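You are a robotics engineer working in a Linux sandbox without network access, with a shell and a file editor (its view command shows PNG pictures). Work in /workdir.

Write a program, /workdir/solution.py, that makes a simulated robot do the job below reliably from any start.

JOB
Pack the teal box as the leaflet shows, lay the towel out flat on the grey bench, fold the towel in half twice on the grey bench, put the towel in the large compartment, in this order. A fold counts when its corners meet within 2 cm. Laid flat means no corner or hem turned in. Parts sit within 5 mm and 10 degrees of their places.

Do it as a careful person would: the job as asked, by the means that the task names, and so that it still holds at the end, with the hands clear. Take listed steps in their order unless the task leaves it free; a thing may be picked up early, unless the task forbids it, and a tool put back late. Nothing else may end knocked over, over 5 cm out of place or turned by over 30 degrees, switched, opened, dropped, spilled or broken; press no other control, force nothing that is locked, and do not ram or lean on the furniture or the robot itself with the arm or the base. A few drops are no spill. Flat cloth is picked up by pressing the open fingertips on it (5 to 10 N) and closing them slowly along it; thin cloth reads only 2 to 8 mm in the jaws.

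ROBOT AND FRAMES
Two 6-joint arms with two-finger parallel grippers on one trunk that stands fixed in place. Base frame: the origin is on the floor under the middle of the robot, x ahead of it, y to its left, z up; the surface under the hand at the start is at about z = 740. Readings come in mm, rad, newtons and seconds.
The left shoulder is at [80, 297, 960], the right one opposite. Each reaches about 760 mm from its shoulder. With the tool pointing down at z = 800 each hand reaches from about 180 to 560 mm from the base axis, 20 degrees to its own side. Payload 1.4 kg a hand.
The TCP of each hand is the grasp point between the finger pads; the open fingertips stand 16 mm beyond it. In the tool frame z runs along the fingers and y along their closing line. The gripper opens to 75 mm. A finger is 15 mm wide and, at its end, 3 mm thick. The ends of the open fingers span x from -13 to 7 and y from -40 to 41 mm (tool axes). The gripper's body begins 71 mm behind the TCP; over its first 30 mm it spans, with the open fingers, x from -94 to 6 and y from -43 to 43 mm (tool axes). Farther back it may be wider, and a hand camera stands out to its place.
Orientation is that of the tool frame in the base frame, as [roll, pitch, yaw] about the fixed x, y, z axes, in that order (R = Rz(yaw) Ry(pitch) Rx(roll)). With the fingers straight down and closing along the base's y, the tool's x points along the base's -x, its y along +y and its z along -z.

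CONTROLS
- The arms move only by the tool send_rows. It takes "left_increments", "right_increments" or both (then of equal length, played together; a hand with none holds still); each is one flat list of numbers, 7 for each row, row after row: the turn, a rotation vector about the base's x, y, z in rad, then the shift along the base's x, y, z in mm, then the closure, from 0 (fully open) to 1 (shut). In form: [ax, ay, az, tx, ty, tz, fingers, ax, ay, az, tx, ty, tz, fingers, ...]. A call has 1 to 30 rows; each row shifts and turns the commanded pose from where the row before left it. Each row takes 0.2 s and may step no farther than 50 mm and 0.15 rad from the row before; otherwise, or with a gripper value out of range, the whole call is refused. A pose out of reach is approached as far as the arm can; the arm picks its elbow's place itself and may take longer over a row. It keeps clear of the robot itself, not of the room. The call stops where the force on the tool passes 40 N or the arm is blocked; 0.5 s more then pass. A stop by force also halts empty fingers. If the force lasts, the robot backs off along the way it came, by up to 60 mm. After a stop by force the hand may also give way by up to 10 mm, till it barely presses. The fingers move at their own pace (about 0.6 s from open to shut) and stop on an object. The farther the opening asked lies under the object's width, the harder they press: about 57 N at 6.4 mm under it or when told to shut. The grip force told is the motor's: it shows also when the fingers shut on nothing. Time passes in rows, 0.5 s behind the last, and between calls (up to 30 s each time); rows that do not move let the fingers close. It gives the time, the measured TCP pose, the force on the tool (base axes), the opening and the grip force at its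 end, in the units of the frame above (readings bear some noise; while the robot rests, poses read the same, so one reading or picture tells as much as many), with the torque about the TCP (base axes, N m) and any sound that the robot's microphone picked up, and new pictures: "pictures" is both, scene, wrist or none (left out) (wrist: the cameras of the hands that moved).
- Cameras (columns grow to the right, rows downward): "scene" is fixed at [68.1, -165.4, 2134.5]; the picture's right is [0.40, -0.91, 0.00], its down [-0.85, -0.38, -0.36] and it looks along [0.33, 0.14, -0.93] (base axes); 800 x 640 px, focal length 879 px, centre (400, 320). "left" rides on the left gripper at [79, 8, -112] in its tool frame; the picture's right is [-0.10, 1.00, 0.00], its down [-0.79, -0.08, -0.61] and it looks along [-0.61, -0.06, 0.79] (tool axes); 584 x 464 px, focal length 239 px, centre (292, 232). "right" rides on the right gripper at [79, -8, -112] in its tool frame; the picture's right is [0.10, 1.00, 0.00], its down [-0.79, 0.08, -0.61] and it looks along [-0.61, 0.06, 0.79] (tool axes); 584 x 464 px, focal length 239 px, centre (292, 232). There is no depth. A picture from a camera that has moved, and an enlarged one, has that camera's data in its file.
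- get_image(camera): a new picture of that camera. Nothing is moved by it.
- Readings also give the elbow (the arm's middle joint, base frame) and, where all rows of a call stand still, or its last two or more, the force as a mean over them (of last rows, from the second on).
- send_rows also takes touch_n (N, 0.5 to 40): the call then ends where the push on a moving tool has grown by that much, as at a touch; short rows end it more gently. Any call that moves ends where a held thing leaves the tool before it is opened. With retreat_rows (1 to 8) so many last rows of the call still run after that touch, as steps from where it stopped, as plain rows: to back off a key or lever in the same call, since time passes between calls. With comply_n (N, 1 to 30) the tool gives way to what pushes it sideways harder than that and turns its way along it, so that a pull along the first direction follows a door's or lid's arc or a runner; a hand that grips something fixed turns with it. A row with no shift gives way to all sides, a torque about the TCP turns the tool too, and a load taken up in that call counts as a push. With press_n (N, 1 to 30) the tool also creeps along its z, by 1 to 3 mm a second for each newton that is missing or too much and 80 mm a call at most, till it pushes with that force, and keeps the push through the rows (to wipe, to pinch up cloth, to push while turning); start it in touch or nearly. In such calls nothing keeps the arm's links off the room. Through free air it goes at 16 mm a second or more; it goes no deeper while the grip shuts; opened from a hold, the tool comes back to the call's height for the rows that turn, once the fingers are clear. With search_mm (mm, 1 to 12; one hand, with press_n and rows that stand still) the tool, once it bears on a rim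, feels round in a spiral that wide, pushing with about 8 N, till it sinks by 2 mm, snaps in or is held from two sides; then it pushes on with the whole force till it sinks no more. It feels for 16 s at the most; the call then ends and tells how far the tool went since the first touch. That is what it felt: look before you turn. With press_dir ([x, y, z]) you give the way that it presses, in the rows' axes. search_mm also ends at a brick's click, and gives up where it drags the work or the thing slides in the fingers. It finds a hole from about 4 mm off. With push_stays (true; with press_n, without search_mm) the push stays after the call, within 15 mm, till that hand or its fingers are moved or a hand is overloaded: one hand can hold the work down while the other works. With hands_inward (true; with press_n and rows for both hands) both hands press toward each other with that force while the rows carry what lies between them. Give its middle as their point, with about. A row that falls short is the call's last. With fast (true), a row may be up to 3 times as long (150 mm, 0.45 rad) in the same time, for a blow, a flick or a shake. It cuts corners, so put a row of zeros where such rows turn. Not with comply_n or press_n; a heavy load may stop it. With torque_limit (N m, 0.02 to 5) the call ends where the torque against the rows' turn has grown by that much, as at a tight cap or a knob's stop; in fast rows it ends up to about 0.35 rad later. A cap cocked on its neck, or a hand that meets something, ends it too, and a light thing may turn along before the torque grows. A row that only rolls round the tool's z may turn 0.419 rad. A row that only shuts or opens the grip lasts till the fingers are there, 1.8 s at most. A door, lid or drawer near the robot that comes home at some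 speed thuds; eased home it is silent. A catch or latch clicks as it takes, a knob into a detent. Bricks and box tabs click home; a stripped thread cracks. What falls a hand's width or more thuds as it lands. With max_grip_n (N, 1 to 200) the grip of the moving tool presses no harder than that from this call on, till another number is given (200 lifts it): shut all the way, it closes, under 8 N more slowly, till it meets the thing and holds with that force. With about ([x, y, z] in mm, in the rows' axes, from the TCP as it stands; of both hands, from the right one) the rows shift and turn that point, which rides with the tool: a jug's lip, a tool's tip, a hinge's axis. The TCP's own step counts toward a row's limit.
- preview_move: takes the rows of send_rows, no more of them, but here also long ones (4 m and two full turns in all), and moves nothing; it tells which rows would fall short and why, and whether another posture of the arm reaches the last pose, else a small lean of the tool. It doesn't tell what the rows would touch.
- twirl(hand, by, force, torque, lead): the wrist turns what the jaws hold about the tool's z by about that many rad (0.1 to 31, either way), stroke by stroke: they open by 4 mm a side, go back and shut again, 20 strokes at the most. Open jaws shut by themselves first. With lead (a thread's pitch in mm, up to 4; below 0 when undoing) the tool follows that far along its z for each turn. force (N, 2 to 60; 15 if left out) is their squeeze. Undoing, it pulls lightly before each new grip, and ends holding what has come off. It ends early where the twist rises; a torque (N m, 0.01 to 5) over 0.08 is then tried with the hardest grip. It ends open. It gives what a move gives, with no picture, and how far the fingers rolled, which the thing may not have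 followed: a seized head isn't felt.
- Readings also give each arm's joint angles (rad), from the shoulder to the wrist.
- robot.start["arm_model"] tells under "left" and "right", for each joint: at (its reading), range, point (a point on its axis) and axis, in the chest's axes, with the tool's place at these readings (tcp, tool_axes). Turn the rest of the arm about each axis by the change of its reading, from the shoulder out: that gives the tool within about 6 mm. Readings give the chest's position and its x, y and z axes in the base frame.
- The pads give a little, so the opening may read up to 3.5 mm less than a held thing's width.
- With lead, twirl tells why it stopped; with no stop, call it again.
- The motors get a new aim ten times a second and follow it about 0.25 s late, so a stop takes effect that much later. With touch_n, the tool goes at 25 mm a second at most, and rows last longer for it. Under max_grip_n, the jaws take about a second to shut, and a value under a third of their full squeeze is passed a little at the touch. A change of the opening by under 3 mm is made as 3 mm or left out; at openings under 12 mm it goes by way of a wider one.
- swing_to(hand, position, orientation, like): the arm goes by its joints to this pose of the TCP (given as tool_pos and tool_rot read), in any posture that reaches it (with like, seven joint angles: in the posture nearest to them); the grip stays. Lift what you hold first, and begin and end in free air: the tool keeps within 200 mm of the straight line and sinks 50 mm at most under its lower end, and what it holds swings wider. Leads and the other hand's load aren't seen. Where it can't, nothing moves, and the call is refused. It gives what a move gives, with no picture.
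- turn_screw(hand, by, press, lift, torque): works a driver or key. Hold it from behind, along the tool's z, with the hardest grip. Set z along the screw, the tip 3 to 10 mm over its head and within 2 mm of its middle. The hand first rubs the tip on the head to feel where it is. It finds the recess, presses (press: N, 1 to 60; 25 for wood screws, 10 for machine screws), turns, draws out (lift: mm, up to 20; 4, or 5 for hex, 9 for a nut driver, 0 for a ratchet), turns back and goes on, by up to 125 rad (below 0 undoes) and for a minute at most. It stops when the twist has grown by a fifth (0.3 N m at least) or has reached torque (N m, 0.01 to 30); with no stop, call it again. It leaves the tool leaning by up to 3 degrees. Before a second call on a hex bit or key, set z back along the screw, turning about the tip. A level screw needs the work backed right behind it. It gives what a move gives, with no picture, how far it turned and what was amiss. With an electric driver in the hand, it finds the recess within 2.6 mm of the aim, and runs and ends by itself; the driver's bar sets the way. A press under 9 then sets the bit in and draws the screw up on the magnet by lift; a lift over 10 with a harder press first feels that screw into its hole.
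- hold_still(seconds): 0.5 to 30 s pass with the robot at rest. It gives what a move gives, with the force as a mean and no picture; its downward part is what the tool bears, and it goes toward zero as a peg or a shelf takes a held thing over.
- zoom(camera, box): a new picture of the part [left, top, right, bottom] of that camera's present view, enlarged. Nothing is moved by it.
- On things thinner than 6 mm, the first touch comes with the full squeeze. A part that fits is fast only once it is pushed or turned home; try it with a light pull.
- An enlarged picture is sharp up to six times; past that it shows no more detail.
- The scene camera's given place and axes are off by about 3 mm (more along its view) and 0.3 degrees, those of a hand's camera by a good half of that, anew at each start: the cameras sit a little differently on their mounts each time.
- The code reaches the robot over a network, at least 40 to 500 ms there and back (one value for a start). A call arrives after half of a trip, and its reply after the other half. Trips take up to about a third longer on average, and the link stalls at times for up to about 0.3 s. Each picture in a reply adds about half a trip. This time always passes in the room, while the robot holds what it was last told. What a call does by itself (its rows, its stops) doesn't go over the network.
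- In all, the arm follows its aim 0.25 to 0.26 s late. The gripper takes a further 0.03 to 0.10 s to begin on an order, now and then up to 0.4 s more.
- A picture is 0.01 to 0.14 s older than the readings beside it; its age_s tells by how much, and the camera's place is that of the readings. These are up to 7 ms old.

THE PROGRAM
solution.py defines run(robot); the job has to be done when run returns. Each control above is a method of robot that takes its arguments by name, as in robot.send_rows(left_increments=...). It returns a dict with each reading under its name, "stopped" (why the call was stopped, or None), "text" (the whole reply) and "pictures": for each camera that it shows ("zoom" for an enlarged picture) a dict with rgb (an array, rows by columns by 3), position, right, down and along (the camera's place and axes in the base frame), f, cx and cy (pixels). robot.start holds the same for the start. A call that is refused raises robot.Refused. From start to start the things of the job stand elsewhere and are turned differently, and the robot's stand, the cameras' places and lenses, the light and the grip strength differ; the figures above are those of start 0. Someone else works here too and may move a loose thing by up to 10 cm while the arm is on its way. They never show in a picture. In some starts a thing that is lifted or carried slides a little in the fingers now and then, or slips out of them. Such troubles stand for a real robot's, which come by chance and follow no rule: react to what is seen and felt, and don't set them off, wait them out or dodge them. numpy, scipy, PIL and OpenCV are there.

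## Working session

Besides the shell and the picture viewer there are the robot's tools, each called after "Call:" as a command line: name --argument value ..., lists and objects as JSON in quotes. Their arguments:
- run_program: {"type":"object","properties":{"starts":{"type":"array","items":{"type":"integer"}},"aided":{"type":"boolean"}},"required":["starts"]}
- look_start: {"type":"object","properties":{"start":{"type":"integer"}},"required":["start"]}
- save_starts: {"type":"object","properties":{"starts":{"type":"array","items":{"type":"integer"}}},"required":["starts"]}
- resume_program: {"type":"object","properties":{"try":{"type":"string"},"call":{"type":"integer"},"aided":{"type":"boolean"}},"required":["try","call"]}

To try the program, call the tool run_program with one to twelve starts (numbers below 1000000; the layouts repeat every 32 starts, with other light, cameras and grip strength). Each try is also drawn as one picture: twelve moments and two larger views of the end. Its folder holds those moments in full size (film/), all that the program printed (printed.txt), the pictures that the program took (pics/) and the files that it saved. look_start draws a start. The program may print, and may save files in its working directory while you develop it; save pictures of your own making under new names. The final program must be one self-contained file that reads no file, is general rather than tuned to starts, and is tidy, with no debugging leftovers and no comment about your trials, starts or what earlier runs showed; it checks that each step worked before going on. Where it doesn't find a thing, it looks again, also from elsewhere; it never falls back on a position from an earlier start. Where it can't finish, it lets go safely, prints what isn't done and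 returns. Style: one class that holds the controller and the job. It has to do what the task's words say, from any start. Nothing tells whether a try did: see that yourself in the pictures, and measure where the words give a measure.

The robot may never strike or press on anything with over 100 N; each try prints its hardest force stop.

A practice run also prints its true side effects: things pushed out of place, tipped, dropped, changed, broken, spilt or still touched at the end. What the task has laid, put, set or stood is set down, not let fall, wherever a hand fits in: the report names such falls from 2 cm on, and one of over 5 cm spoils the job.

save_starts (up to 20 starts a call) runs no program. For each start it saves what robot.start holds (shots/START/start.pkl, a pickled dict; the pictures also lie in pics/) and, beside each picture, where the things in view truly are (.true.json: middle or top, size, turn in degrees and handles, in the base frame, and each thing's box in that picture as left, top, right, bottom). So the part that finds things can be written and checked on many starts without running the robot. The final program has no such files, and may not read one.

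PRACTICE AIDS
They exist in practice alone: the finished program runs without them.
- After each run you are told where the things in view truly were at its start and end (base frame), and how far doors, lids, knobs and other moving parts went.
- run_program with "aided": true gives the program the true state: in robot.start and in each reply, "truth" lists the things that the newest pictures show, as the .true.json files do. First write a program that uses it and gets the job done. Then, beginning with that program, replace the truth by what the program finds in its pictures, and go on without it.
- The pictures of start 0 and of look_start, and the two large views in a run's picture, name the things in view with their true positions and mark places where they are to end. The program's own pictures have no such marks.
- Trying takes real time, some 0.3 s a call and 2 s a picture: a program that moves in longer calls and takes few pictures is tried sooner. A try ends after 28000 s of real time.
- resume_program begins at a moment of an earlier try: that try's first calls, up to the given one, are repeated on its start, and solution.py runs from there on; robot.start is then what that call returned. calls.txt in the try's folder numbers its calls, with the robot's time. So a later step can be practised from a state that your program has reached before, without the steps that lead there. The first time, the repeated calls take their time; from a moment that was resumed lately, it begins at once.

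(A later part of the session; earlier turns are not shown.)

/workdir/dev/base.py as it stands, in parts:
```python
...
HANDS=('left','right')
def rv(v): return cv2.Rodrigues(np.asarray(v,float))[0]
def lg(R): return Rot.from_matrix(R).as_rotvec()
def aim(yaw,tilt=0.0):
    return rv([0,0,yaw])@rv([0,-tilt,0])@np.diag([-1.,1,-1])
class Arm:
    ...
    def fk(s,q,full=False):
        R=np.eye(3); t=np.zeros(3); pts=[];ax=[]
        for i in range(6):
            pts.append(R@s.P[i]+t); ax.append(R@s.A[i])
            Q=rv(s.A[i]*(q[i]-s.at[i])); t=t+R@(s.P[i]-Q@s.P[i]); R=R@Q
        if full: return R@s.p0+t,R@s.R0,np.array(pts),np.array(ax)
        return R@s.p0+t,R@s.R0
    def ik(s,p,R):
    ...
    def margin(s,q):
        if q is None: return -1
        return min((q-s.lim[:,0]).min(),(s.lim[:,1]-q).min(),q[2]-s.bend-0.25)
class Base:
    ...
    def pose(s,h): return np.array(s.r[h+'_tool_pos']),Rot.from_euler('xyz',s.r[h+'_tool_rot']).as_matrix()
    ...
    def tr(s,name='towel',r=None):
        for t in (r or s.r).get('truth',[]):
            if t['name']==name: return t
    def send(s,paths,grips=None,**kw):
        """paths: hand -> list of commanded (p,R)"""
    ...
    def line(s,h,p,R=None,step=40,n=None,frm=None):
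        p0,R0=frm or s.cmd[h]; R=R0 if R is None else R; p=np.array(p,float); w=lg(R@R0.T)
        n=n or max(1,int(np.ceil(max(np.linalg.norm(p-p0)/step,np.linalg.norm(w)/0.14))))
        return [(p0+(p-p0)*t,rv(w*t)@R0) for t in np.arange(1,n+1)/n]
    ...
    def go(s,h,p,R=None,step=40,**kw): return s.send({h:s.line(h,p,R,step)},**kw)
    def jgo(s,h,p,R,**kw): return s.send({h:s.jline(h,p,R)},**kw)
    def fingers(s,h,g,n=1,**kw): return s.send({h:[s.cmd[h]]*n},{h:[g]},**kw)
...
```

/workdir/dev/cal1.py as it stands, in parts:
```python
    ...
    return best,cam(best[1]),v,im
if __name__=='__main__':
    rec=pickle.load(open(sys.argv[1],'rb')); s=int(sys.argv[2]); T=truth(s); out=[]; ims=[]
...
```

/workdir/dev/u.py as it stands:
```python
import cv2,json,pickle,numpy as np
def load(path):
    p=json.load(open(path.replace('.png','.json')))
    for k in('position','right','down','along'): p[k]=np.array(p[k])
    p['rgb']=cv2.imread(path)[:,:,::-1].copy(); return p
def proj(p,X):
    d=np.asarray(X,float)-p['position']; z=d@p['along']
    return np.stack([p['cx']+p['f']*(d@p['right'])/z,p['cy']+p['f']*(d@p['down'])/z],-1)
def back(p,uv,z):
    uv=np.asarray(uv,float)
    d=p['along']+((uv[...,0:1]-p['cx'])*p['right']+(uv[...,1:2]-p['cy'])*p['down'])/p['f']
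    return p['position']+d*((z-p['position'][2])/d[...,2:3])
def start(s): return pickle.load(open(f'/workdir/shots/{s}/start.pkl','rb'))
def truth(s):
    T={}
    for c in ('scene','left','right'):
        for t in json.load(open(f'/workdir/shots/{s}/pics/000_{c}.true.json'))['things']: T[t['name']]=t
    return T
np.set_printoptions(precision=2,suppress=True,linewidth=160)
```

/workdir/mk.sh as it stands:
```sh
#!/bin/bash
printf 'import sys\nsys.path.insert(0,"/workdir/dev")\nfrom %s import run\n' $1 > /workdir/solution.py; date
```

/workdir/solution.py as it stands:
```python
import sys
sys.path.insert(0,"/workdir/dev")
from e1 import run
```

```bash
cd /workdir/dev; cat > e2.py <<'E'
from base import *
def run(robot):
    b=Base(robot); D=np.radians; rec=[]
    box=np.array(b.tr('teal box',robot.get_image(camera='scene'))['centre'])
    b.jgo('right',[300,-400,980],aim(0))
    h='left'; a=b.arm[h]
    def shot(j):
        r=b.r; rec.append(dict(h=h,j=j,q=b.q(h),pose=b.pose(h),cmd=b.cmd[h],pic=r['pictures'][h],f=r[h+'_ft_force']))
    b.jgo(h,box+[40,-40,110],aim(0,D(20)))
    q=a.ik(*b.cmd[h])
    for j,d in enumerate([.3,.7,.7,1.2,.8,1.]):
        q[j]-=D(d*6); b.go(h,*a.fk(q),pictures='wrist'); shot(j)
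        for s in [1]*8+[-1]*7:
            q[j]+=D(d*s); b.go(h,*a.fk(q),pictures='wrist'); shot(j)
        q[j]+=D(d*5); b.go(h,*a.fk(q))
    for i in range(3):
        robot.hold_still(seconds=4); b.go(h,*b.cmd[h],pictures='wrist') if 0 else None
        b.r=robot.hold_still(seconds=.5); b.r['pictures']=robot.get_image(camera=h)['pictures']; shot(6)
    pickle.dump(rec,open('rec.pkl','wb'))
E
/workdir/mk.sh e2
```

```text
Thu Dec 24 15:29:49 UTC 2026
```

Call:
run_program --starts '[24]' --aided true

```text
start 24: the program ran to its end; ended at 125 s after 114 calls; force stops 0; side effects: none; picture: runs/006_start24/film.png
truly, at the start (base frame, mm): foam inlay middle [587.0, 208.0, 750.0], turned -90.0 degrees; orange lotion bottle middle [318.0, 242.0, 772.0], turned 87.0 degrees; blue lotion bottle middle [267.0, 188.0, 772.0], turned -22.0 degrees; green lotion bottle middle [671.0, 121.0, 772.0], turned 160.0 degrees; red lotion bottle middle [410.0, 231.0, 772.0], turned 21.0 degrees; purple wrapped soap middle [511.0, 189.0, 762.0], turned -93.0 degrees; pink wrapped soap middle [467.0, 261.0, 762.0], turned 60.0 degrees; cream wrapped soap middle [418.0, 177.0, 762.0], turned 12.0 degrees; towel middle [418.0, 5.0, 762.0], its own corners [[404.0, 78.0, 753.0], [457.0, 10.0, 742.0], [456.0, 79.0, 743.0], [303.0, -84.0, 743.0]], 24% lying open; grey bench top [595.0, -180.0, 740.0], turned -90.0 degrees; large compartment top [392.0, 430.0, 744.0], turned -90.0 degrees; teal box middle [440.0, 430.0, 758.0], turned -90.0 degrees
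truly, at the end (base frame, mm): foam inlay middle [587.0, 208.0, 750.0], turned -90.0 degrees; orange lotion bottle middle [318.0, 242.0, 772.0], turned 87.0 degrees; blue lotion bottle middle [267.0, 188.0, 772.0], turned -22.0 degrees; green lotion bottle middle [671.0, 121.0, 772.0], turned 160.0 degrees; red lotion bottle middle [410.0, 231.0, 772.0], turned 21.0 degrees; purple wrapped soap middle [511.0, 189.0, 762.0], turned -93.0 degrees; pink wrapped soap middle [467.0, 261.0, 762.0], turned 60.0 degrees; cream wrapped soap middle [418.0, 177.0, 762.0], turned 12.0 degrees; towel middle [418.0, 5.0, 762.0], its own corners [[404.0, 78.0, 753.0], [457.0, 10.0, 742.0], [456.0, 79.0, 743.0], [303.0, -84.0, 743.0]], 24% lying open; grey bench top [595.0, -180.0, 740.0], turned -90.0 degrees; large compartment top [392.0, 430.0, 744.0], turned -90.0 degrees; teal box middle [440.0, 430.0, 758.0], turned -90.0 degrees; yellow t-shirt middle [497.0, -390.0, 762.0], its own corners (two of the hem, then the upper outer ends) [[447.0, -413.0, 743.0], [501.0, -384.0, 742.0], [530.0, -452.0, 741.0], [453.0, -275.0, 741.0]], the middle of its top edge [542.0, -355.0, 742.0], 22% lying open; white mailer right inner wall middle [310.0, 671.0, 741.0], turned to 0.0 degrees (shut 90.0, open 0.0); gift box leaflet middle [821.0, 259.0, 873.0], turned -93.0 degrees; white mailer right lid wing middle [485.0, 760.0, 741.0], turned to 0.0 degrees (shut 90.0, open 0.0)
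truly, parts that move: white mailer right inner wall turns from 90 (shut) to 0 (open) degrees: 0 at the start, 0 to 0 on the way, 0 at the end; white mailer right wall top turns from 90 (shut) to 0 (open) degrees: 0 at the start, 0 to 0 on the way, 0 at the end; white mailer right lid wing turns from 90 (shut) to 0 (open) degrees: 0 at the start, 0 to 0 on the way, 0 at the end
```

```bash
cd /workdir/dev; d=$(ls -d ../runs/* | tail -1); python3 cal1.py $d/rec.pkl 24 | awk '{printf "%s ",$1}'; cat > cal3.py <<'E'
from base import *
from u import *
C=pickle.load(open('cal24.pkl','rb'))
a=Arm(start(4)['arm_model']['left'],np.array([0,0,960.]))
im=np.full((700,1500,3),255,np.uint8)
for j in range(6):
    c=C[j*16:j*16+16]; r0=c[0]; ax=a.fk(r0['q'],True)[3][j]
    qc=np.degrees([a.ik(*r['cmd'])[j]-a.ik(*r0['cmd'])[j] for r in c])
    e=np.degrees([a.ik(*r['cmd'])[j]-r['q'][j] for r in c])
    qr=np.degrees([r['q'][j]-r0['q'][j] for r in c])
    d=np.degrees([(lg(r['true'][1]@r['pose'][1].T)-lg(r0['true'][1]@r0['pose'][1].T))@ax for r in c])
    print('joint',j); print(' e   ',e); print(' read',qr); print(' t-r ',d); print(' tcp ',np.ptp([r['true'][0]-r['pose'][0] for r in c],axis=0))
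for r in C[-4:]: print(np.degrees(a.ik(*r['cmd'])-r['q']),r['true'][0]-r['pose'][0],np.degrees(lg(r['true'][1]@r['pose'][1].T)))
E
python3 cal3.py
```

```text
447 449 447 447 449 445 444 442 441 438 438 440 440 441 445 444 447 445 443 445 445 445 445 442 440 440 438 440 438 437 439 442 442 431 428 438 443 443 440 442 437 437 437 438 442 445 440 438 435 411 416 423 431 438 444 442 437 437 438 442 439 441 433 425 442 441 442 439 442 439 444 439 439 439 439 437 439 440 439 441 437 437 438 438 436 441 436 436 438 441 440 437 436 436 435 436 436 432 434 joint 0
 e    [-0.25 -0.07  0.18  0.36  0.43  0.33  0.35  0.47  0.37  0.13 -0.06 -0.24 -0.25 -0.33 -0.45 -0.47]
 read [0.   0.11 0.17 0.29 0.52 0.92 1.2  1.38 1.78 1.72 1.6  1.49 1.2  0.97 0.8  0.52]
 t-r  [ 0.   -0.71 -0.82 -0.85 -1.   -1.   -1.01 -0.98 -0.99 -0.82 -0.65 -0.57 -0.51 -0.43 -0.47 -0.47]
 tcp  [1.99 8.04 0.82]
joint 1
 e    [-1.38 -0.28  0.42  1.12  1.24  1.43  1.04  0.94  0.84  0.25 -0.45 -1.15 -1.79 -2.09 -2.05 -2.06]
 read [ 0.   -0.4  -0.4  -0.4   0.17  0.69  1.78  2.58  3.38  3.27  3.27  3.27  3.21  2.81  2.06  1.38]
 t-r  [ 0.   -1.56 -1.63 -1.63 -1.86 -1.81 -1.88 -1.85 -1.97 -1.66 -1.64 -1.59 -1.53 -1.4  -1.17 -1.37]
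 tcp  [ 2.4   0.59 13.96]
joint 2
 e    [-0.27  0.43  1.13  0.91  0.75  0.82  0.72  0.96  0.51 -0.19 -0.89 -1.36 -0.97 -1.15 -1.34 -0.78]
 read [0.   0.   0.   0.92 1.78 2.41 3.21 3.67 4.81 4.81 4.81 4.58 3.5  2.98 2.46 1.2 ]
 t-r  [ 0.   -1.34 -1.37 -1.41 -1.77 -1.71 -1.63 -1.61 -1.74 -1.44 -1.36 -1.34 -1.   -1.34 -1.15 -1.38]
 tcp  [9.53 2.   9.36]
joint 3
 e    [-1.9   0.45  1.25  1.19  0.9   1.3   0.95  1.18  1.   -0.31 -0.94 -0.71 -1.33 -1.1  -0.64 -0.7 ]
 read [ 0.   -1.15 -0.74  0.52  2.01  2.81  4.35  5.33  6.7   6.82  6.25  4.81  4.24  2.81  1.15  0.  ]
 t-r  [ 0.   -1.91 -2.14 -2.12 -2.31 -2.04 -2.25 -2.23 -2.13 -1.94 -1.7  -1.58 -1.74 -1.48 -1.46 -1.66]
 tcp  [9.1  2.2  2.73]
joint 4
 e    [-1.57 -0.08  0.66  1.06  1.05  1.05  0.82  0.65  1.22  0.25 -0.44 -0.78 -1.07 -1.29 -1.06 -1.17]
 read [ 0.   -0.69 -0.63 -0.23  0.57  1.38  2.41  3.38  3.61  3.78  3.67  3.21  2.69  2.12  1.09  0.4 ]
 t-r  [ 0.   -0.93 -1.03 -1.13 -1.18 -1.21 -1.22 -1.2  -1.2  -1.11 -0.97 -0.69 -0.77 -0.71 -0.62 -0.77]
 tcp  [0.87 3.76 0.72]
joint 5
 e    [-1.72  0.08  0.97  1.11  1.37  1.16  1.3   1.39  1.3   0.07 -0.82 -1.13 -1.33 -1.01 -1.03 -1.23]
 read [ 0.   -0.8  -0.69  0.17  0.92  2.12  2.98  3.9   4.98  5.21  5.1   4.41  3.61  2.29  1.32  0.52]
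 t-r  [ 0.   -0.98 -1.1  -1.43 -1.35 -1.38 -1.58 -1.4  -1.54 -1.1  -1.05 -0.8  -0.79 -0.61 -0.7  -0.67]
 tcp  [0.42 1.57 0.37]
[ 0.06  0.41  0.14  0.38  0.53 -1.23] [-3.87  1.29  2.46] [-0.74 -0.87  2.91]
[0.06 0.41 0.03 0.38 0.53 0.9 ] [-3.53  1.42  2.59] [-0.56 -0.85  2.46]
[0.06 0.41 0.03 0.38 0.53 0.79] [-3.56  1.5   2.56] [-0.56 -0.83  2.49]
[0.06 0.41 0.03 0.38 0.53 0.79] [-3.46  1.5   2.61] [-0.57 -0.81  2.48]
```

```bash
cd /workdir/dev; cat > e1.py <<'E'
from base import *
def run(robot):
    b=Base(robot); D=np.radians; rec=[]
    box=np.array(b.tr('teal box',robot.get_image(camera='scene'))['centre'])
    b.jgo('right',[300,-400,980],aim(0))
    rng=np.random.default_rng(1)
    def shot(h):
        b.r=r=robot.hold_still(seconds=.6)
        rec.append(dict(h=h,q=b.q(h),pose=b.pose(h),cmd=b.cmd[h],pic=robot.get_image(camera=h)['pictures'][h],f=r[h+'_ft_force']))
    for h in HANDS:
        for i in range(18):
            while True:
                tilt=D(rng.uniform(-10,40)); yaw=D(rng.uniform(-70,90))
                p=np.array([rng.uniform(250,600),rng.uniform(0,500) if h=='left' else rng.uniform(-200,200),rng.uniform(865,960)])
                R=aim(yaw,tilt); cam=p+R@[79,0,-112]; ax=R@[-.61,0,.79]; d=box+[50,-100,0]-cam
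                dn=R@[-.79,0,-.61]
                if b.arm[h].margin(b.arm[h].ik(p,R))>.08 and d@ax/np.linalg.norm(d)>.8 and d@dn/np.linalg.norm(d)<.1 and cam[0]>200: break
            b.jgo(h,p,R); shot(h)
        if h=='left':
            b.jgo(h,[300,480,980],aim(0))
    pickle.dump(rec,open('rec.pkl','wb'))
E
/workdir/mk.sh e1
```

```text
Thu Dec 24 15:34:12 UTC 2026
```

Call:
run_program --starts '[4,6,7]' --aided true

```text
start 4: the program ran to its end; ended at 138 s after 111 calls; force stops 0; side effects: none; picture: runs/007_start4/film.png
truly, at the start (base frame, mm): foam inlay middle [605.0, 157.0, 750.0], turned -90.0 degrees; orange lotion bottle middle [372.0, 134.0, 772.0], turned -108.0 degrees; blue lotion bottle middle [670.0, 6.0, 772.0], turned -73.0 degrees; green lotion bottle middle [486.0, 138.0, 772.0], turned -65.0 degrees; red lotion bottle middle [424.0, 134.0, 772.0], turned -15.0 degrees; purple wrapped soap middle [434.0, 226.0, 762.0], turned -104.0 degrees; pink wrapped soap middle [516.0, 213.0, 762.0], turned 130.0 degrees; cream wrapped soap middle [380.0, 204.0, 762.0], turned 63.0 degrees; towel middle [462.0, -67.0, 762.0], its own corners [[453.0, 6.0, 763.0], [502.0, -60.0, 743.0], [507.0, 0.0, 743.0], [349.0, -136.0, 743.0]], 24% lying open; grey bench top [645.0, -230.0, 740.0], turned -90.0 degrees; large compartment top [442.0, 380.0, 744.0], turned -90.0 degrees; teal box middle [490.0, 380.0, 758.0], turned -90.0 degrees
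truly, at the end (base frame, mm): foam inlay middle [605.0, 157.0, 750.0], turned -90.0 degrees; orange lotion bottle middle [372.0, 134.0, 772.0], turned -108.0 degrees; blue lotion bottle middle [670.0, 6.0, 772.0], turned -73.0 degrees; green lotion bottle middle [486.0, 138.0, 772.0], turned -65.0 degrees; red lotion bottle middle [424.0, 134.0, 772.0], turned -15.0 degrees; purple wrapped soap middle [434.0, 226.0, 762.0], turned -104.0 degrees; pink wrapped soap middle [516.0, 213.0, 762.0], turned 130.0 degrees; cream wrapped soap middle [380.0, 204.0, 762.0], turned 63.0 degrees; towel middle [462.0, -67.0, 762.0], its own corners [[453.0, 6.0, 763.0], [502.0, -60.0, 743.0], [507.0, 0.0, 743.0], [349.0, -136.0, 743.0]], 24% lying open; grey bench top [645.0, -230.0, 740.0], turned -90.0 degrees; large compartment top [442.0, 380.0, 744.0], turned -90.0 degrees; white mailer right inner wall middle [360.0, 621.0, 741.0], turned to 0.0 degrees (shut 90.0, open 0.0); white mailer right wall top middle [360.0, 655.0, 741.0], turned to 0.0 degrees (shut 90.0, open 0.0); teal box middle [490.0, 380.0, 758.0], turned -90.0 degrees; white mailer right outer wall middle [360.0, 690.0, 741.0], turned to -0.0 degrees (shut 90.0, open 0.0); white mailer right front ear middle [273.0, 700.0, 741.0], turned to -0.0 degrees (shut 90.0, open 0.0)
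truly, parts that move: white mailer right inner wall turns from 90 (shut) to 0 (open) degrees: 0 at the start, 0 to 0 on the way, 0 at the end; white mailer right wall top turns from 90 (shut) to 0 (open) degrees: 0 at the start, 0 to 0 on the way, 0 at the end; white mailer right outer wall turns from 90 (shut) to 0 (open) degrees: -0 at the start, -0 to -0 on the way, -0 at the end; white mailer right front ear turns from 90 (shut) to 0 (open) degrees: -0 at the start, -0 to -0 on the way, -0 at the end

start 6: the program ran to its end; ended at 129 s after 111 calls; force stops 0; side effects: none; picture: runs/007_start6/film.png
truly, at the start (base frame, mm): foam inlay middle [535.0, 145.0, 750.0], turned -90.0 degrees; orange lotion bottle middle [456.0, 113.0, 772.0], turned 58.0 degrees; blue lotion bottle middle [233.0, 205.0, 772.0], turned 125.0 degrees; green lotion bottle middle [221.0, 31.0, 772.0], turned 104.0 degrees; red lotion bottle middle [246.0, 136.0, 772.0], turned 50.0 degrees; purple wrapped soap middle [301.0, 147.0, 762.0], turned -86.0 degrees; pink wrapped soap middle [359.0, 119.0, 762.0], turned 95.0 degrees; cream wrapped soap middle [315.0, 223.0, 762.0], turned 45.0 degrees; towel middle [371.0, -77.0, 763.0], its own corners [[341.0, -6.0, 758.0], [410.0, -65.0, 743.0], [396.0, 2.0, 743.0], [275.0, -178.0, 743.0]], 24% lying open; grey bench top [545.0, -230.0, 740.0], turned -90.0 degrees; large compartment top [342.0, 380.0, 744.0], turned -90.0 degrees; teal box middle [390.0, 380.0, 758.0], turned -90.0 degrees; gift box leaflet middle [720.0, 266.0, 873.0], turned -95.0 degrees; pink sample box middle [395.0, 605.0, 748.0], turned 0.0 degrees
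truly, at the end (base frame, mm): foam inlay middle [535.0, 145.0, 750.0], turned -90.0 degrees; orange lotion bottle middle [456.0, 113.0, 772.0], turned 58.0 degrees; blue lotion bottle middle [233.0, 205.0, 772.0], turned 125.0 degrees; green lotion bottle middle [221.0, 31.0, 772.0], turned 104.0 degrees; red lotion bottle middle [246.0, 136.0, 772.0], turned 50.0 degrees; purple wrapped soap middle [301.0, 147.0, 762.0], turned -86.0 degrees; pink wrapped soap middle [359.0, 119.0, 762.0], turned 95.0 degrees; cream wrapped soap middle [315.0, 223.0, 762.0], turned 45.0 degrees; towel middle [371.0, -77.0, 763.0], its own corners [[341.0, -6.0, 758.0], [410.0, -65.0, 743.0], [396.0, 2.0, 743.0], [275.0, -178.0, 743.0]], 24% lying open; grey bench top [545.0, -230.0, 740.0], turned -90.0 degrees; large compartment top [342.0, 380.0, 744.0], turned -90.0 degrees; teal box middle [390.0, 380.0, 758.0], turned -90.0 degrees; pink sample box middle [395.0, 605.0, 748.0], turned 0.0 degrees; white mailer right inner wall middle [260.0, 621.0, 741.0], turned to 0.0 degrees (shut 90.0, open 0.0); white mailer right wall top middle [260.0, 655.0, 741.0], turned to 0.0 degrees (shut 90.0, open 0.0); white mailer right outer wall middle [260.0, 690.0, 741.0], turned to -0.0 degrees (shut 90.0, open 0.0)
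truly, parts that move: white mailer right inner wall turns from 90 (shut) to 0 (open) degrees: 0 at the start, 0 to 0 on the way, 0 at the end; white mailer right lid wing turns from 90 (shut) to 0 (open) degrees: 0 at the start, 0 to 0 on the way, 0 at the end; white mailer right back ear turns from 90 (shut) to 0 (open) degrees: 0 at the start, 0 to 0 on the way, 0 at the end; white mailer right outer wall turns from 90 (shut) to 0 (open) degrees: -0 at the start, -0 to -0 on the way, -0 at the end; white mailer right front ear turns from 90 (shut) to 0 (open) degrees: -0 at the start, -0 to -0 on the way, -0 at the end; white mailer right wall top turns from 90 (shut) to 0 (open) degrees: 0 at the start, 0 to 0 on the way, 0 at the end

start 7: the program ran to its end; ended at 139 s after 111 calls; force stops 0; side effects: none; picture: runs/007_start7/film.png
truly, at the start (base frame, mm): foam inlay middle [506.0, 109.0, 750.0], turned -90.0 degrees; orange lotion bottle middle [280.0, 64.0, 772.0], turned -130.0 degrees; blue lotion bottle middle [610.0, 125.0, 772.0], turned -174.0 degrees; green lotion bottle middle [241.0, 158.0, 772.0], turned 166.0 degrees; red lotion bottle middle [305.0, 135.0, 772.0], turned -177.0 degrees; purple wrapped soap middle [350.0, 165.0, 762.0], turned -90.0 degrees; pink wrapped soap middle [385.0, 103.0, 762.0], turned -7.0 degrees; cream wrapped soap middle [412.0, 181.0, 762.0], turned 151.0 degrees; towel middle [370.0, -147.0, 762.0], its own corners [[283.0, -89.0, 760.0], [412.0, -129.0, 742.0], [396.0, -69.0, 743.0], [277.0, -243.0, 743.0]], 26% lying open; grey bench top [545.0, -280.0, 740.0], turned -90.0 degrees; large compartment top [342.0, 330.0, 744.0], turned -90.0 degrees; teal box middle [390.0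, 330.0, 758.0], turned -90.0 degrees; yellow t-shirt middle [447.0, -490.0, 762.0], its own corners (two of the hem, then the upper outer ends) [[396.0, -513.0, 743.0], [451.0, -484.0, 742.0], [479.0, -552.0, 741.0], [403.0, -375.0, 741.0]], the middle of its top edge [492.0, -455.0, 742.0], 22% lying open
truly, at the end (base frame, mm): foam inlay middle [506.0, 109.0, 750.0], turned -90.0 degrees; orange lotion bottle middle [280.0, 64.0, 772.0], turned -130.0 degrees; blue lotion bottle middle [610.0, 125.0, 772.0], turned -174.0 degrees; green lotion bottle middle [241.0, 158.0, 772.0], turned 166.0 degrees; red lotion bottle middle [305.0, 135.0, 772.0], turned -177.0 degrees; purple wrapped soap middle [350.0, 165.0, 762.0], turned -90.0 degrees; pink wrapped soap middle [385.0, 103.0, 762.0], turned -7.0 degrees; cream wrapped soap middle [412.0, 181.0, 762.0], turned 151.0 degrees; towel middle [370.0, -147.0, 762.0], its own corners [[283.0, -89.0, 760.0], [412.0, -129.0, 742.0], [396.0, -69.0, 743.0], [277.0, -243.0, 743.0]], 26% lying open; large compartment top [342.0, 330.0, 744.0], turned -90.0 degrees; white mailer right inner wall middle [260.0, 571.0, 741.0], turned to 0.0 degrees (shut 90.0, open 0.0); pink sample box middle [395.0, 555.0, 748.0], turned 0.0 degrees; white mailer right wall top middle [260.0, 605.0, 741.0], turned to 0.0 degrees (shut 90.0, open 0.0); white mailer right outer wall middle [260.0, 640.0, 741.0], turned to -0.0 degrees (shut 90.0, open 0.0); teal box middle [390.0, 330.0, 758.0], turned -90.0 degrees; white mailer right back ear middle [347.0, 650.0, 741.0], turned to 0.0 degrees (shut 90.0, open 0.0)
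truly, parts that move: white mailer right back ear turns from 90 (shut) to 0 (open) degrees: 0 at the start, 0 to 0 on the way, 0 at the end; white mailer right inner wall turns from 90 (shut) to 0 (open) degrees: 0 at the start, 0 to 0 on the way, 0 at the end; white mailer right lid wing turns from 90 (shut) to 0 (open) degrees: 0 at the start, 0 to 0 on the way, 0 at the end; white mailer right outer wall turns from 90 (shut) to 0 (open) degrees: -0 at the start, -0 to -0 on the way, -0 at the end; white mailer right wall top turns from 90 (shut) to 0 (open) degrees: 0 at the start, 0 to 0 on the way, 0 at the end
```

```bash
cd /workdir/dev; for s in 4 6 7; do d=$(ls -d ../runs/*_start$s | tail -1); cat $d/printed.txt; python3 cal1.py $d/rec.pkl $s > cal$s.txt; done; cat cal6.txt
```

```text
460 584 rot [-0.39  3.57 -4.51] tcp [-4.6   0.81 -2.29] sd 0.06 0.3
424 519 rot [-0.19  0.86 -3.93] tcp [ 2.11 -6.63 -3.54] sd 0.11 1.0
429 522 rot [ 3.82  3.34 -4.31] tcp [ 1.74 11.57 -6.65] sd 0.09 0.7
434 494 rot [-0.36  1.42 -4.06] tcp [ 2.46 -2.   -3.3 ] sd 0.12 0.8
514 673 rot [ 1.96  4.11 -3.77] tcp [-1.51  6.46 -4.53] sd 0.05 0.3
490 525 rot [-0.74  2.47 -4.36] tcp [ 2.94 -2.9  -4.34] sd 0.11 0.7
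352 536 rot [-1.17  2.34 -4.62] tcp [ 3.82 -1.16 -3.56] sd 0.25 1.4
480 629 rot [-1.26  2.12 -4.01] tcp [ 2.67 -2.69 -3.96] sd 0.15 0.8
367 557 rot [-1.2   2.16 -4.11] tcp [ 2.2   2.38 -0.83] sd 0.08 0.5
417 517 rot [ 0.57  4.2  -4.11] tcp [-3.    7.78 -3.58] sd 0.07 0.4
329 528 rot [ 1.39  1.88 -4.03] tcp [ 2.7  11.2  -5.08] sd 0.12 0.8
451 547 rot [ 0.77  1.64 -3.8 ] tcp [ 2.54 -6.18 -7.23] sd 0.06 0.6
557 678 rot [-1.35  0.15 -3.78] tcp [ 3.8  -5.82 -2.61] sd 0.07 0.5
444 584 rot [-0.2   1.55 -4.36] tcp [ 2.33 -7.89 -5.71] sd 0.05 0.2
348 493 rot [-0.53  0.87 -3.88] tcp [ 3.84 -3.28 -3.91] sd 0.13 0.8
332 551 rot [-1.    2.18 -4.19] tcp [-4.21  0.28 -2.2 ] sd 0.07 0.4
546 677 rot [-1.47  2.13 -4.4 ] tcp [ 3.23 -2.54 -3.09] sd 0.07 0.4
445 502 rot [-0.38  1.02 -3.81] tcp [ 2.94 -1.88 -3.  ] sd 0.1 0.7
521 678 rot [ 3.46 -1.5  -1.42] tcp [-12.5   10.17   5.47] sd 0.06 0.5
422 678 rot [ 1.22 -2.66 -2.51] tcp [-6.35  3.23  4.51] sd 0.09 1.0
383 678 rot [ 2.25 -2.12 -2.16] tcp [-8.66  7.86  8.09] sd 0.16 1.4
433 617 rot [ 3.16 -1.22 -1.51] tcp [-10.56   7.48   6.58] sd 0.07 0.6
431 607 rot [ 2.18 -2.02 -2.01] tcp [-7.75  3.93  6.65] sd 0.06 0.5
459 678 rot [ 3.18 -1.61 -1.34] tcp [-12.22   9.71   4.62] sd 0.06 0.4
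409 678 rot [ 2.48 -3.01 -2.19] tcp [-6.12  7.82  1.66] sd 0.09 0.8
373 678 rot [ 1.19 -2.66 -2.12] tcp [-5.54  4.5   4.72] sd 0.1 1.1
413 645 rot [ 2.26 -2.02 -1.6 ] tcp [-10.23   7.12   5.27] sd 0.06 0.4
298 556 rot [ 2.05 -2.77 -1.71] tcp [-0.68 10.98 -0.03] sd 0.11 1.0
453 678 rot [ 2.66 -2.2  -2.1 ] tcp [-7.04  8.13  3.3 ] sd 0.07 0.6
383 592 rot [ 1.61 -2.84 -2.33] tcp [-5.39  3.4   6.34] sd 0.07 0.7
416 678 rot [ 0.68 -2.29 -1.79] tcp [-4.97 -0.38  8.1 ] sd 0.1 1.1
366 563 rot [ 3.06 -1.38 -1.61] tcp [-13.68  10.44   1.81] sd 0.09 0.8
494 678 rot [ 2.11 -2.43 -2.06] tcp [-11.14  16.13   2.82] sd 0.08 0.6
319 678 rot [ 2.32 -2.79 -1.99] tcp [-5.8   9.18  2.03] sd 0.13 1.0
360 678 rot [ 2.22 -2.84 -2.05] tcp [-6.39  7.52  4.14] sd 0.11 0.9
440 630 rot [ 2.34 -2.16 -2.01] tcp [-7.8   5.89  6.02] sd 0.06 0.4
```

```bash
cd /workdir/dev; cat > cal2.py <<'E'
from base import *
from u import *
from scipy.optimize import least_squares
def fit(name,use,C,a):
    def pred(x,r):
        qr=a.ik(*r['pose']); e=np.degrees(a.ik(*r['cmd'])-qr); x=x*use
        p,R,P,A=a.fk(qr,True); m=(P[4]+p)/2
        g=np.array([0,np.cross((P[3]+P[2])/2-P[1],[0,0,-1])@A[1]+np.cross(m-P[1],[0,0,-1])@A[1],np.cross(m-P[2],[0,0,-1])@A[2],np.cross(m-P[3],[0,0,-1])@A[3],np.cross(m-P[4],[0,0,-1])@A[4],0])/[1,600,300,100,100,1]
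        p,R=a.fk(qr+np.radians(x[:6]*2-(x[6:12]*.2+[.6,.2,.2,.25,.22,.3])*e+x[18:24]*g))
        return p+x[12:15]*4+R@x[15:18]*2,R@rv(np.radians(x[24:27]))
    def f(x):
        o=[]
        for r in C:
            p,R=pred(x,r); o+=[*(p-r['true'][0]),*np.degrees(lg(R@r['true'][1].T))*4]
        return np.r_[o,x*.5]
    s=least_squares(f,np.zeros(27),loss='soft_l1'); res=s.fun[:-27].reshape(-1,6)/[1,1,1,4,4,4]; x=s.x*use
    print(name,'rms',np.sqrt((res**2).mean(0)),'a',x[:6]*2,'k',x[6:12]*.2,'T',x[12:15]*4,'t',x[15:18]*2,'g',x[19:23],'r',x[24:])
def U(*k):
    u=np.zeros(27)
    for i,j in k: u[i:j]=1
    return u
for nm,u in (('a',U((0,6))),('a,t',U((0,6),(12,18))),('all',U((0,27)))):
  for s in(4,6,7):
    for h in HANDS:
        C=[r for r in pickle.load(open(f'cal{s}.pkl','rb')) if r['sc']>280 and r['h']==h]
        a=Arm(start(4)['arm_model'][h],np.array([0,0,960.]))
        fit(f'{nm} {s}{h[0]}',u,C,a)
E
python3 cal2.py | sed 's/\[ *\(-\?0\. *\)*\]/0/g;s/  */ /g'
```

```text
a 4l rms [2.38 3.85 3.54 0.3 0.27 0.32] a [-0.27 -2.17 2.78 -3.41 -0.5 -0.6 ] k 0 T 0 t 0 g 0 r 0
a 4r rms [3.68 1.88 2.46 0.36 0.57 0.32] a [ 0.32 -2.17 4.37 -4.92 -1.75 -3. ] k 0 T 0 t 0 g 0 r 0
a 6l rms [2.36 5.02 2.21 0.45 0.36 0.17] a [ 0.04 2.19 -2.1 2.29 -0.7 -4.28] k 0 T 0 t 0 g 0 r 0
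a 6r rms [2.36 4.64 4.6 0.54 0.43 0.27] a [ 1.6 -3. 4.38 -5.19 1.3 3.3 ] k 0 T 0 t 0 g 0 r 0
a 7l rms [1.4 1.56 1.19 0.34 0.34 0.15] a [ 0.19 -0.42 0.47 -0.44 0.33 0.22] k 0 T 0 t 0 g 0 r 0
a 7r rms [1.18 3.26 2.66 0.31 0.31 0.59] a [-0.85 -0.04 0.92 0.6 -0.78 3.44] k 0 T 0 t 0 g 0 r 0
a,t 4l rms [1.11 1.42 1.37 0.31 0.25 0.33] a [-0.2 0.53 -0.37 -3.02 -0.5 -0.52] k 0 T [-14.09 -0.52 1.83] t [-2.09 0.07 -0.07] g 0 r 0
a,t 4r rms [1.44 1.51 2.58 0.36 0.41 0.33] a [-0.23 -1.68 0.55 -1.65 -1.96 -3.53] k 0 T [ -5.32 0.45 -14. ] t [ 0.64 1.94 -0.79] g 0 r 0
a,t 6l rms [0.96 0.97 1.17 0.39 0.34 0.16] a [-0.44 -0.14 0.64 2.09 -0.7 -4.76] k 0 T [10.94 -2.3 -2.22] t [-1.33 0.71 -0.24] g 0 r 0
a,t 6r rms [1.13 1.5 2.8 0.43 0.3 0.24] a [ 0.12 -0.21 -0.61 -2.9 0.71 1.93] k 0 T [-14.87 -2.06 -6.88] t [-1.15 2.65 -3.07] g 0 r 0
a,t 7l rms [0.97 0.91 1.14 0.32 0.32 0.15] a [-0.02 -0.41 0.17 -0.15 0.31 0.01] k 0 T [-1.23 -1.48 -3.41] t [-2.46 0.41 -1.8 ] g 0 r 0
a,t 7r rms [1.07 2.7 2.91 0.32 0.32 0.58] a [-0.58 -0.75 2. 0.23 -0.7 3.67] k 0 T [ 3.15 -0.9 1.56] t [-0.54 0. 2.16] g 0 r 0
all 4l rms [1.13 1.39 1.12 0.31 0.16 0.24] a [-0.31 0.7 -1.1 -3.01 -0.51 -0.49] k [-0.15 -0.16 -0.2 -0.24 -0.12 -0.23] T [-15.32 -1.29 2.19] t [-2.1 -0.04 0.9 ] g [-0.07 0.5 0.26 -0.42] r [0.07 0.09 0.13]
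all 4r rms [1.06 1.19 1.84 0.28 0.14 0.27] a [-0.29 -2.57 -0.95 -1.56 -2.31 -2.82] k [-0.35 -0.1 -0.14 -0.16 0.01 -0.37] T [ -5.09 0.97 -12.8 ] t [ 1.24 0.81 -0.21] g [ 0.82 1.33 0.37 -0.05] r [ 0.56 -0.18 -0.78]
all 6l rms [0.59 0.69 0.72 0.29 0.26 0.09] a [-0.31 -1.03 1.16 2.37 -0.64 -4.03] k [-0.13 -0.06 -0.23 -0.21 0.06 -0.15] T [11.84 -1.34 -3.62] t [-1.53 0.75 -0.25] g [ 0.79 -0.67 0.59 -0.58] r [-0.12 -0.23 0.59]
all 6r rms [1. 1.24 1.36 0.24 0.14 0.22] a [ 0.12 -0.65 -1.38 -2.81 0.35 1.81] k [-0.26 -0.17 -0.11 -0.17 -0.05 -0.07] T [-14.02 -2.75 -4.65] t [-1.83 2.21 -2.13] g [ 0.38 0.92 0.25 -0.39] r [ 0.56 -0.29 0.04]
all 7l rms [0.73 0.76 1.09 0.33 0.22 0.08] a [ 0.13 -1.18 0.69 -0.12 0.33 0.14] k [-0.2 -0.13 -0.16 -0.2 0.08 -0.18] T [ 0.25 -0.31 -3.65] t [-2.15 0.01 -1.11] g [ 0.45 -0.34 0.62 -0.18] r [-0.11 -0.13 -0.04]
all 7r rms [0.91 2.52 2.6 0.21 0.2 0.6 ] a [-0.51 -1.42 2.31 0.49 -0.9 3.26] k [-0.1 -0.13 -0.08 -0.11 -0.06 0. ] T [ 5.42 -0.74 -2.42] t [0.54 0.86 1.73] g [ 0.38 -0.89 1.12 -0.83] r [0.43 0.01 0.48]
```

```bash
cd /workdir/dev; cat > e3.py <<'E'
from base import *
def run(robot):
    b=Base(robot); D=np.radians
    def T(tag,pic=True):
        r=robot.get_image(camera='scene') if pic else b.r
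        t=b.tr('towel',r); print(tag,b.pose('right')[0],b.r['right_width'],b.r['right_ft_force'],t and (t['own_corners'],t['lies_open'],t['top_z'])); return t
    b.jgo('left',[300,480,980],aim(0))
    h='right'
    b.jgo(h,[300,-400,980],aim(0))
    t=T('start'); c=np.array(t['own_corners'][3]); m=np.array(t['centre']); d=(m-c)[:2]; d/=np.linalg.norm(d)
    g=c[:2]+d*22; R=aim(np.arctan2(d[1],d[0]),D(0))
    b.jgo(h,[*g,830],R); b.fingers(h,.45); b.go(h,[*g,775]); b.go(h,[*g,735],touch_n=4); T('touch',0)
    b.send({h:[b.cmd[h]]*8},{h:list(np.linspace(.5,1,8))},press_n=7,pictures='wrist'); T('shut',0); print(b.r['text'])
    b.cmd[h]=b.pose(h)
    b.go(h,[*g,800],R,step=15,pictures='wrist'); T('lift')
    b.jgo(h,[450,-120,1000],aim(D(20),D(40))); T('up')
    b.jgo(h,[480,-100,1220],aim(D(20),D(80)),pictures='wrist'); T('up')
    b.jgo('left',[400,200,960],aim(D(-90),D(50)),pictures='wrist'); T('look',0)
    b.jgo('left',[300,480,980],aim(0))
    b.jgo(h,[600,-60,1100],aim(D(20),D(70))); T('down')
    b.send({h:b.line(h,[480,-120,900],aim(D(20),D(30)),step=20)}); T('down')
    b.send({h:b.line(h,[330,-190,775],aim(D(20),D(10)),step=20)}); T('down')
    b.fingers(h,.3); b.go(h,[330,-190,900]); b.jgo(h,[300,-400,980],aim(0)); T('end')
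E
/workdir/mk.sh e3
```

```text
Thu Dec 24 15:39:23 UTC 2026
```

Call:
run_program --starts '[7]' --aided true

```text
start 7: the program ran to its end; ended at 42 s after 26 calls; force stops 0; side effects: none; picture: runs/008_start7/film.png
truly, at the start (base frame, mm): foam inlay middle [506.0, 109.0, 750.0], turned -90.0 degrees; orange lotion bottle middle [280.0, 64.0, 772.0], turned -130.0 degrees; blue lotion bottle middle [610.0, 125.0, 772.0], turned -174.0 degrees; green lotion bottle middle [241.0, 158.0, 772.0], turned 166.0 degrees; red lotion bottle middle [305.0, 135.0, 772.0], turned -177.0 degrees; purple wrapped soap middle [350.0, 165.0, 762.0], turned -90.0 degrees; pink wrapped soap middle [385.0, 103.0, 762.0], turned -7.0 degrees; cream wrapped soap middle [412.0, 181.0, 762.0], turned 151.0 degrees; towel middle [370.0, -147.0, 762.0], its own corners [[283.0, -89.0, 760.0], [412.0, -129.0, 742.0], [396.0, -69.0, 743.0], [277.0, -243.0, 743.0]], 26% lying open; grey bench top [545.0, -280.0, 740.0], turned -90.0 degrees; large compartment top [342.0, 330.0, 744.0], turned -90.0 degrees; teal box middle [390.0, 330.0, 758.0], turned -90.0 degrees; yellow t-shirt middle [447.0, -490.0, 762.0], its own corners (two of the hem, then the upper outer ends) [[396.0, -513.0, 743.0], [451.0, -484.0, 742.0], [479.0, -552.0, 741.0], [403.0, -375.0, 741.0]], the middle of its top edge [492.0, -455.0, 742.0], 22% lying open
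truly, at the end (base frame, mm): foam inlay middle [506.0, 109.0, 750.0], turned -90.0 degrees; orange lotion bottle middle [280.0, 64.0, 772.0], turned -130.0 degrees; blue lotion bottle middle [610.0, 125.0, 772.0], turned -174.0 degrees; green lotion bottle middle [241.0, 158.0, 772.0], turned 166.0 degrees; red lotion bottle middle [305.0, 135.0, 772.0], turned -177.0 degrees; purple wrapped soap middle [350.0, 165.0, 762.0], turned -90.0 degrees; pink wrapped soap middle [385.0, 103.0, 762.0], turned -7.0 degrees; cream wrapped soap middle [412.0, 181.0, 762.0], turned 151.0 degrees; towel middle [493.0, -144.0, 755.0], its own corners [[490.0, -77.0, 743.0], [640.0, -96.0, 743.0], [434.0, -97.0, 743.0], [319.0, -203.0, 746.0]], 36% lying open; grey bench top [545.0, -280.0, 740.0], turned -90.0 degrees; large compartment top [342.0, 330.0, 744.0], turned -90.0 degrees; white mailer right inner wall middle [260.0, 571.0, 741.0], turned to 0.0 degrees (shut 90.0, open 0.0); pink sample box middle [395.0, 555.0, 748.0], turned 0.0 degrees; yellow t-shirt middle [447.0, -490.0, 762.0], its own corners (two of the hem, then the upper outer ends) [[396.0, -513.0, 743.0], [451.0, -484.0, 742.0], [479.0, -552.0, 741.0], [403.0, -375.0, 741.0]], the middle of its top edge [492.0, -455.0, 742.0], 22% lying open; teal box middle [390.0, 330.0, 758.0], turned -90.0 degrees; white mailer right outer wall middle [260.0, 640.0, 741.0], turned to -0.0 degrees (shut 90.0, open 0.0)
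truly, parts that move: white mailer right outer wall turns from 90 (shut) to 0 (open) degrees: -0 at the start, -0 to -0 on the way, -0 at the end; white mailer right back ear turns from 90 (shut) to 0 (open) degrees: 0 at the start, 0 to 0 on the way, 0 at the end; white mailer right lid wing turns from 90 (shut) to 0 (open) degrees: 0 at the start, 0 to 0 on the way, 0 at the end; white mailer right inner wall turns from 90 (shut) to 0 (open) degrees: 0 at the start, 0 to 0 on the way, 0 at the end; white mailer right wall top turns from 90 (shut) to 0 (open) degrees: 0 at the start, 0 to 0 on the way, 0 at the end
pose now lies on the row's line, as far along as the tool got []
touch [ 294.3 -223.2  758.6] 41.0 [-0.2, 0.2, 5.4] ([[285.0, -92.0, 766.0], [412.0, -129.0, 742.0], [397.0, -73.0, 743.0], [278.0, -242.0, 743.0]], 0.26, 796.0)
shut [ 293.5 -222.2  758.3] 5.4 [-0.7, -0.2, 7.5] ([[283.0, -97.0, 770.0], [412.0, -129.0, 743.0], [396.0, -75.0, 743.0], [278.0, -236.0, 748.0]], 0.24, 795.0)
t: 17.3
left_tool_pos: [298.8, 481.5, 980.8]
left_tool_rot: [3.129, 0.009, -3.126]
left_ft_force: [1.1, -0.8, -0.5]
left_mean force: [-0.09, -0.05, -0.03]
left_torque: [0.01, 0.0, 0.01]
left_width: 74.9
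left_gripper_force: 0.0
left_joint angles: [-0.569, 0.232, 0.0, 1.562, 1.333, 1.576, -0.553]
left_elbow: [128.1, 343.0, 1217.3]
right_tool_pos: [293.5, -222.2, 758.3]
right_tool_rot: [3.129, 0.005, -2.353]
right_ft_force: [-0.7, -0.2, 7.5]
right_mean force: [-0.16, 0.22, 7.68]
right_torque: [0.09, 0.03, 0.03]
right_width: 5.4
right_gripper_force: 13.6
right_joint angles: [0.384, 0.44, 0.0, 2.286, 0.417, 1.557, -0.407]
right_elbow: [183.2, -250.1, 1198.9]
right joints allow a turn about the tool's z of: [2.618, -1.745]
chest position: [0.1, 0.1, 960.1]
chest axes: [[1.0, 0.0, 0.0001], [0.0, 1.0, -0.0001], [-0.0001, 0.0001, 1.0]]
lift [ 289.7 -226.3  785.5] 4.8 [0.1, 0.5, -1.2] ([[280.0, -93.0, 762.0], [412.0, -129.0, 743.0], [396.0, -80.0, 743.0], [273.0, -240.0, 775.0]], 0.25, 806.0)
up [ 451.  -121.3  978.3] 4.5 [-0.2, -0.6, -0.7] ([[402.0, -184.0, 743.0], [492.0, -87.0, 743.0], [467.0, -85.0, 830.0], [442.0, -126.0, 956.0]], 0.15, 990.0)
up [ 478.4  -99.4 1188.1] 4.5 [0.3, -0.9, -0.4] ([[462.0, -53.0, 946.0], [549.0, -115.0, 880.0], [461.0, -35.0, 1083.0], [484.0, -97.0, 1163.0]], 0.11, 1207.0)
look [ 479.1  -99.7 1190.6] 4.5 [0.4, -0.9, -0.7] ([[451.0, -69.0, 947.0], [539.0, -120.0, 879.0], [460.0, -44.0, 1081.0], [484.0, -97.0, 1164.0]], 0.12, 1208.0)
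down [ 590.1  -63.6 1075. ] 4.5 [-2.4, -1.4, -2.7] ([[556.0, -36.0, 829.0], [647.0, -106.0, 759.0], [571.0, -3.0, 959.0], [591.0, -62.0, 1048.0]], 0.12, 1091.0)
down [ 489.8 -117.2  906.6] 4.5 [-0.4, 0.5, 0.8] ([[524.0, -64.0, 743.0], [643.0, -93.0, 743.0], [480.0, -58.0, 759.0], [479.0, -122.0, 886.0]], 0.2, 914.0)
down [ 334.5 -190.   770.3] 4.5 [0.5, 1.3, 1.2] ([[490.0, -77.0, 743.0], [640.0, -96.0, 743.0], [434.0, -97.0, 743.0], [320.0, -196.0, 758.0]], 0.34, 780.0)
end [ 303.4 -404.3  964.9] 52.8 [-0.8, -0.3, -0.9] ([[490.0, -77.0, 743.0], [640.0, -96.0, 743.0], [434.0, -97.0, 743.0], [319.0, -203.0, 746.0]], 0.36, 779.0)
```

```bash
cd /workdir/dev; cat > mont.py <<'E'
"""mont.py run glob cols width [crop l t r b] -> t.jpg"""
import sys,glob,cv2,numpy as np,os
def mont(files,cols=4,w=400,crop=None,out='/workdir/dev/t.jpg'):
    ims=[]
    for f in files:
        im=cv2.imread(f)
        if crop and 'scene' in f: im=im[crop[1]:crop[3],crop[0]:crop[2]]
        im=cv2.resize(im,(w,int(w*.8)),interpolation=cv2.INTER_AREA); cv2.putText(im,os.path.basename(f)[:-4],(3,14),0,.5,(0,255,255),1); ims.append(im)
    while len(ims)%cols: ims.append(ims[0]*0)
    cv2.imwrite(out,np.vstack([np.hstack(ims[i:i+cols]) for i in range(0,len(ims),cols)]),[1,88])
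if __name__=='__main__':
    a=sys.argv; d=sorted(glob.glob('/workdir/runs/*'+a[1]))[-1]
    fs=sorted(sum([glob.glob(d+'/'+g) for g in a[2].split(',')],[])); print(d,len(fs))
    mont(fs,int(a[3]),int(a[4]),[int(v) for v in a[5:9]] or None)
E
python3 mont.py start7 'pics/0[1-9]*.png,pics/00[1-9]*.png' 4 400
```

```text
/workdir/runs/008_start7 12
```

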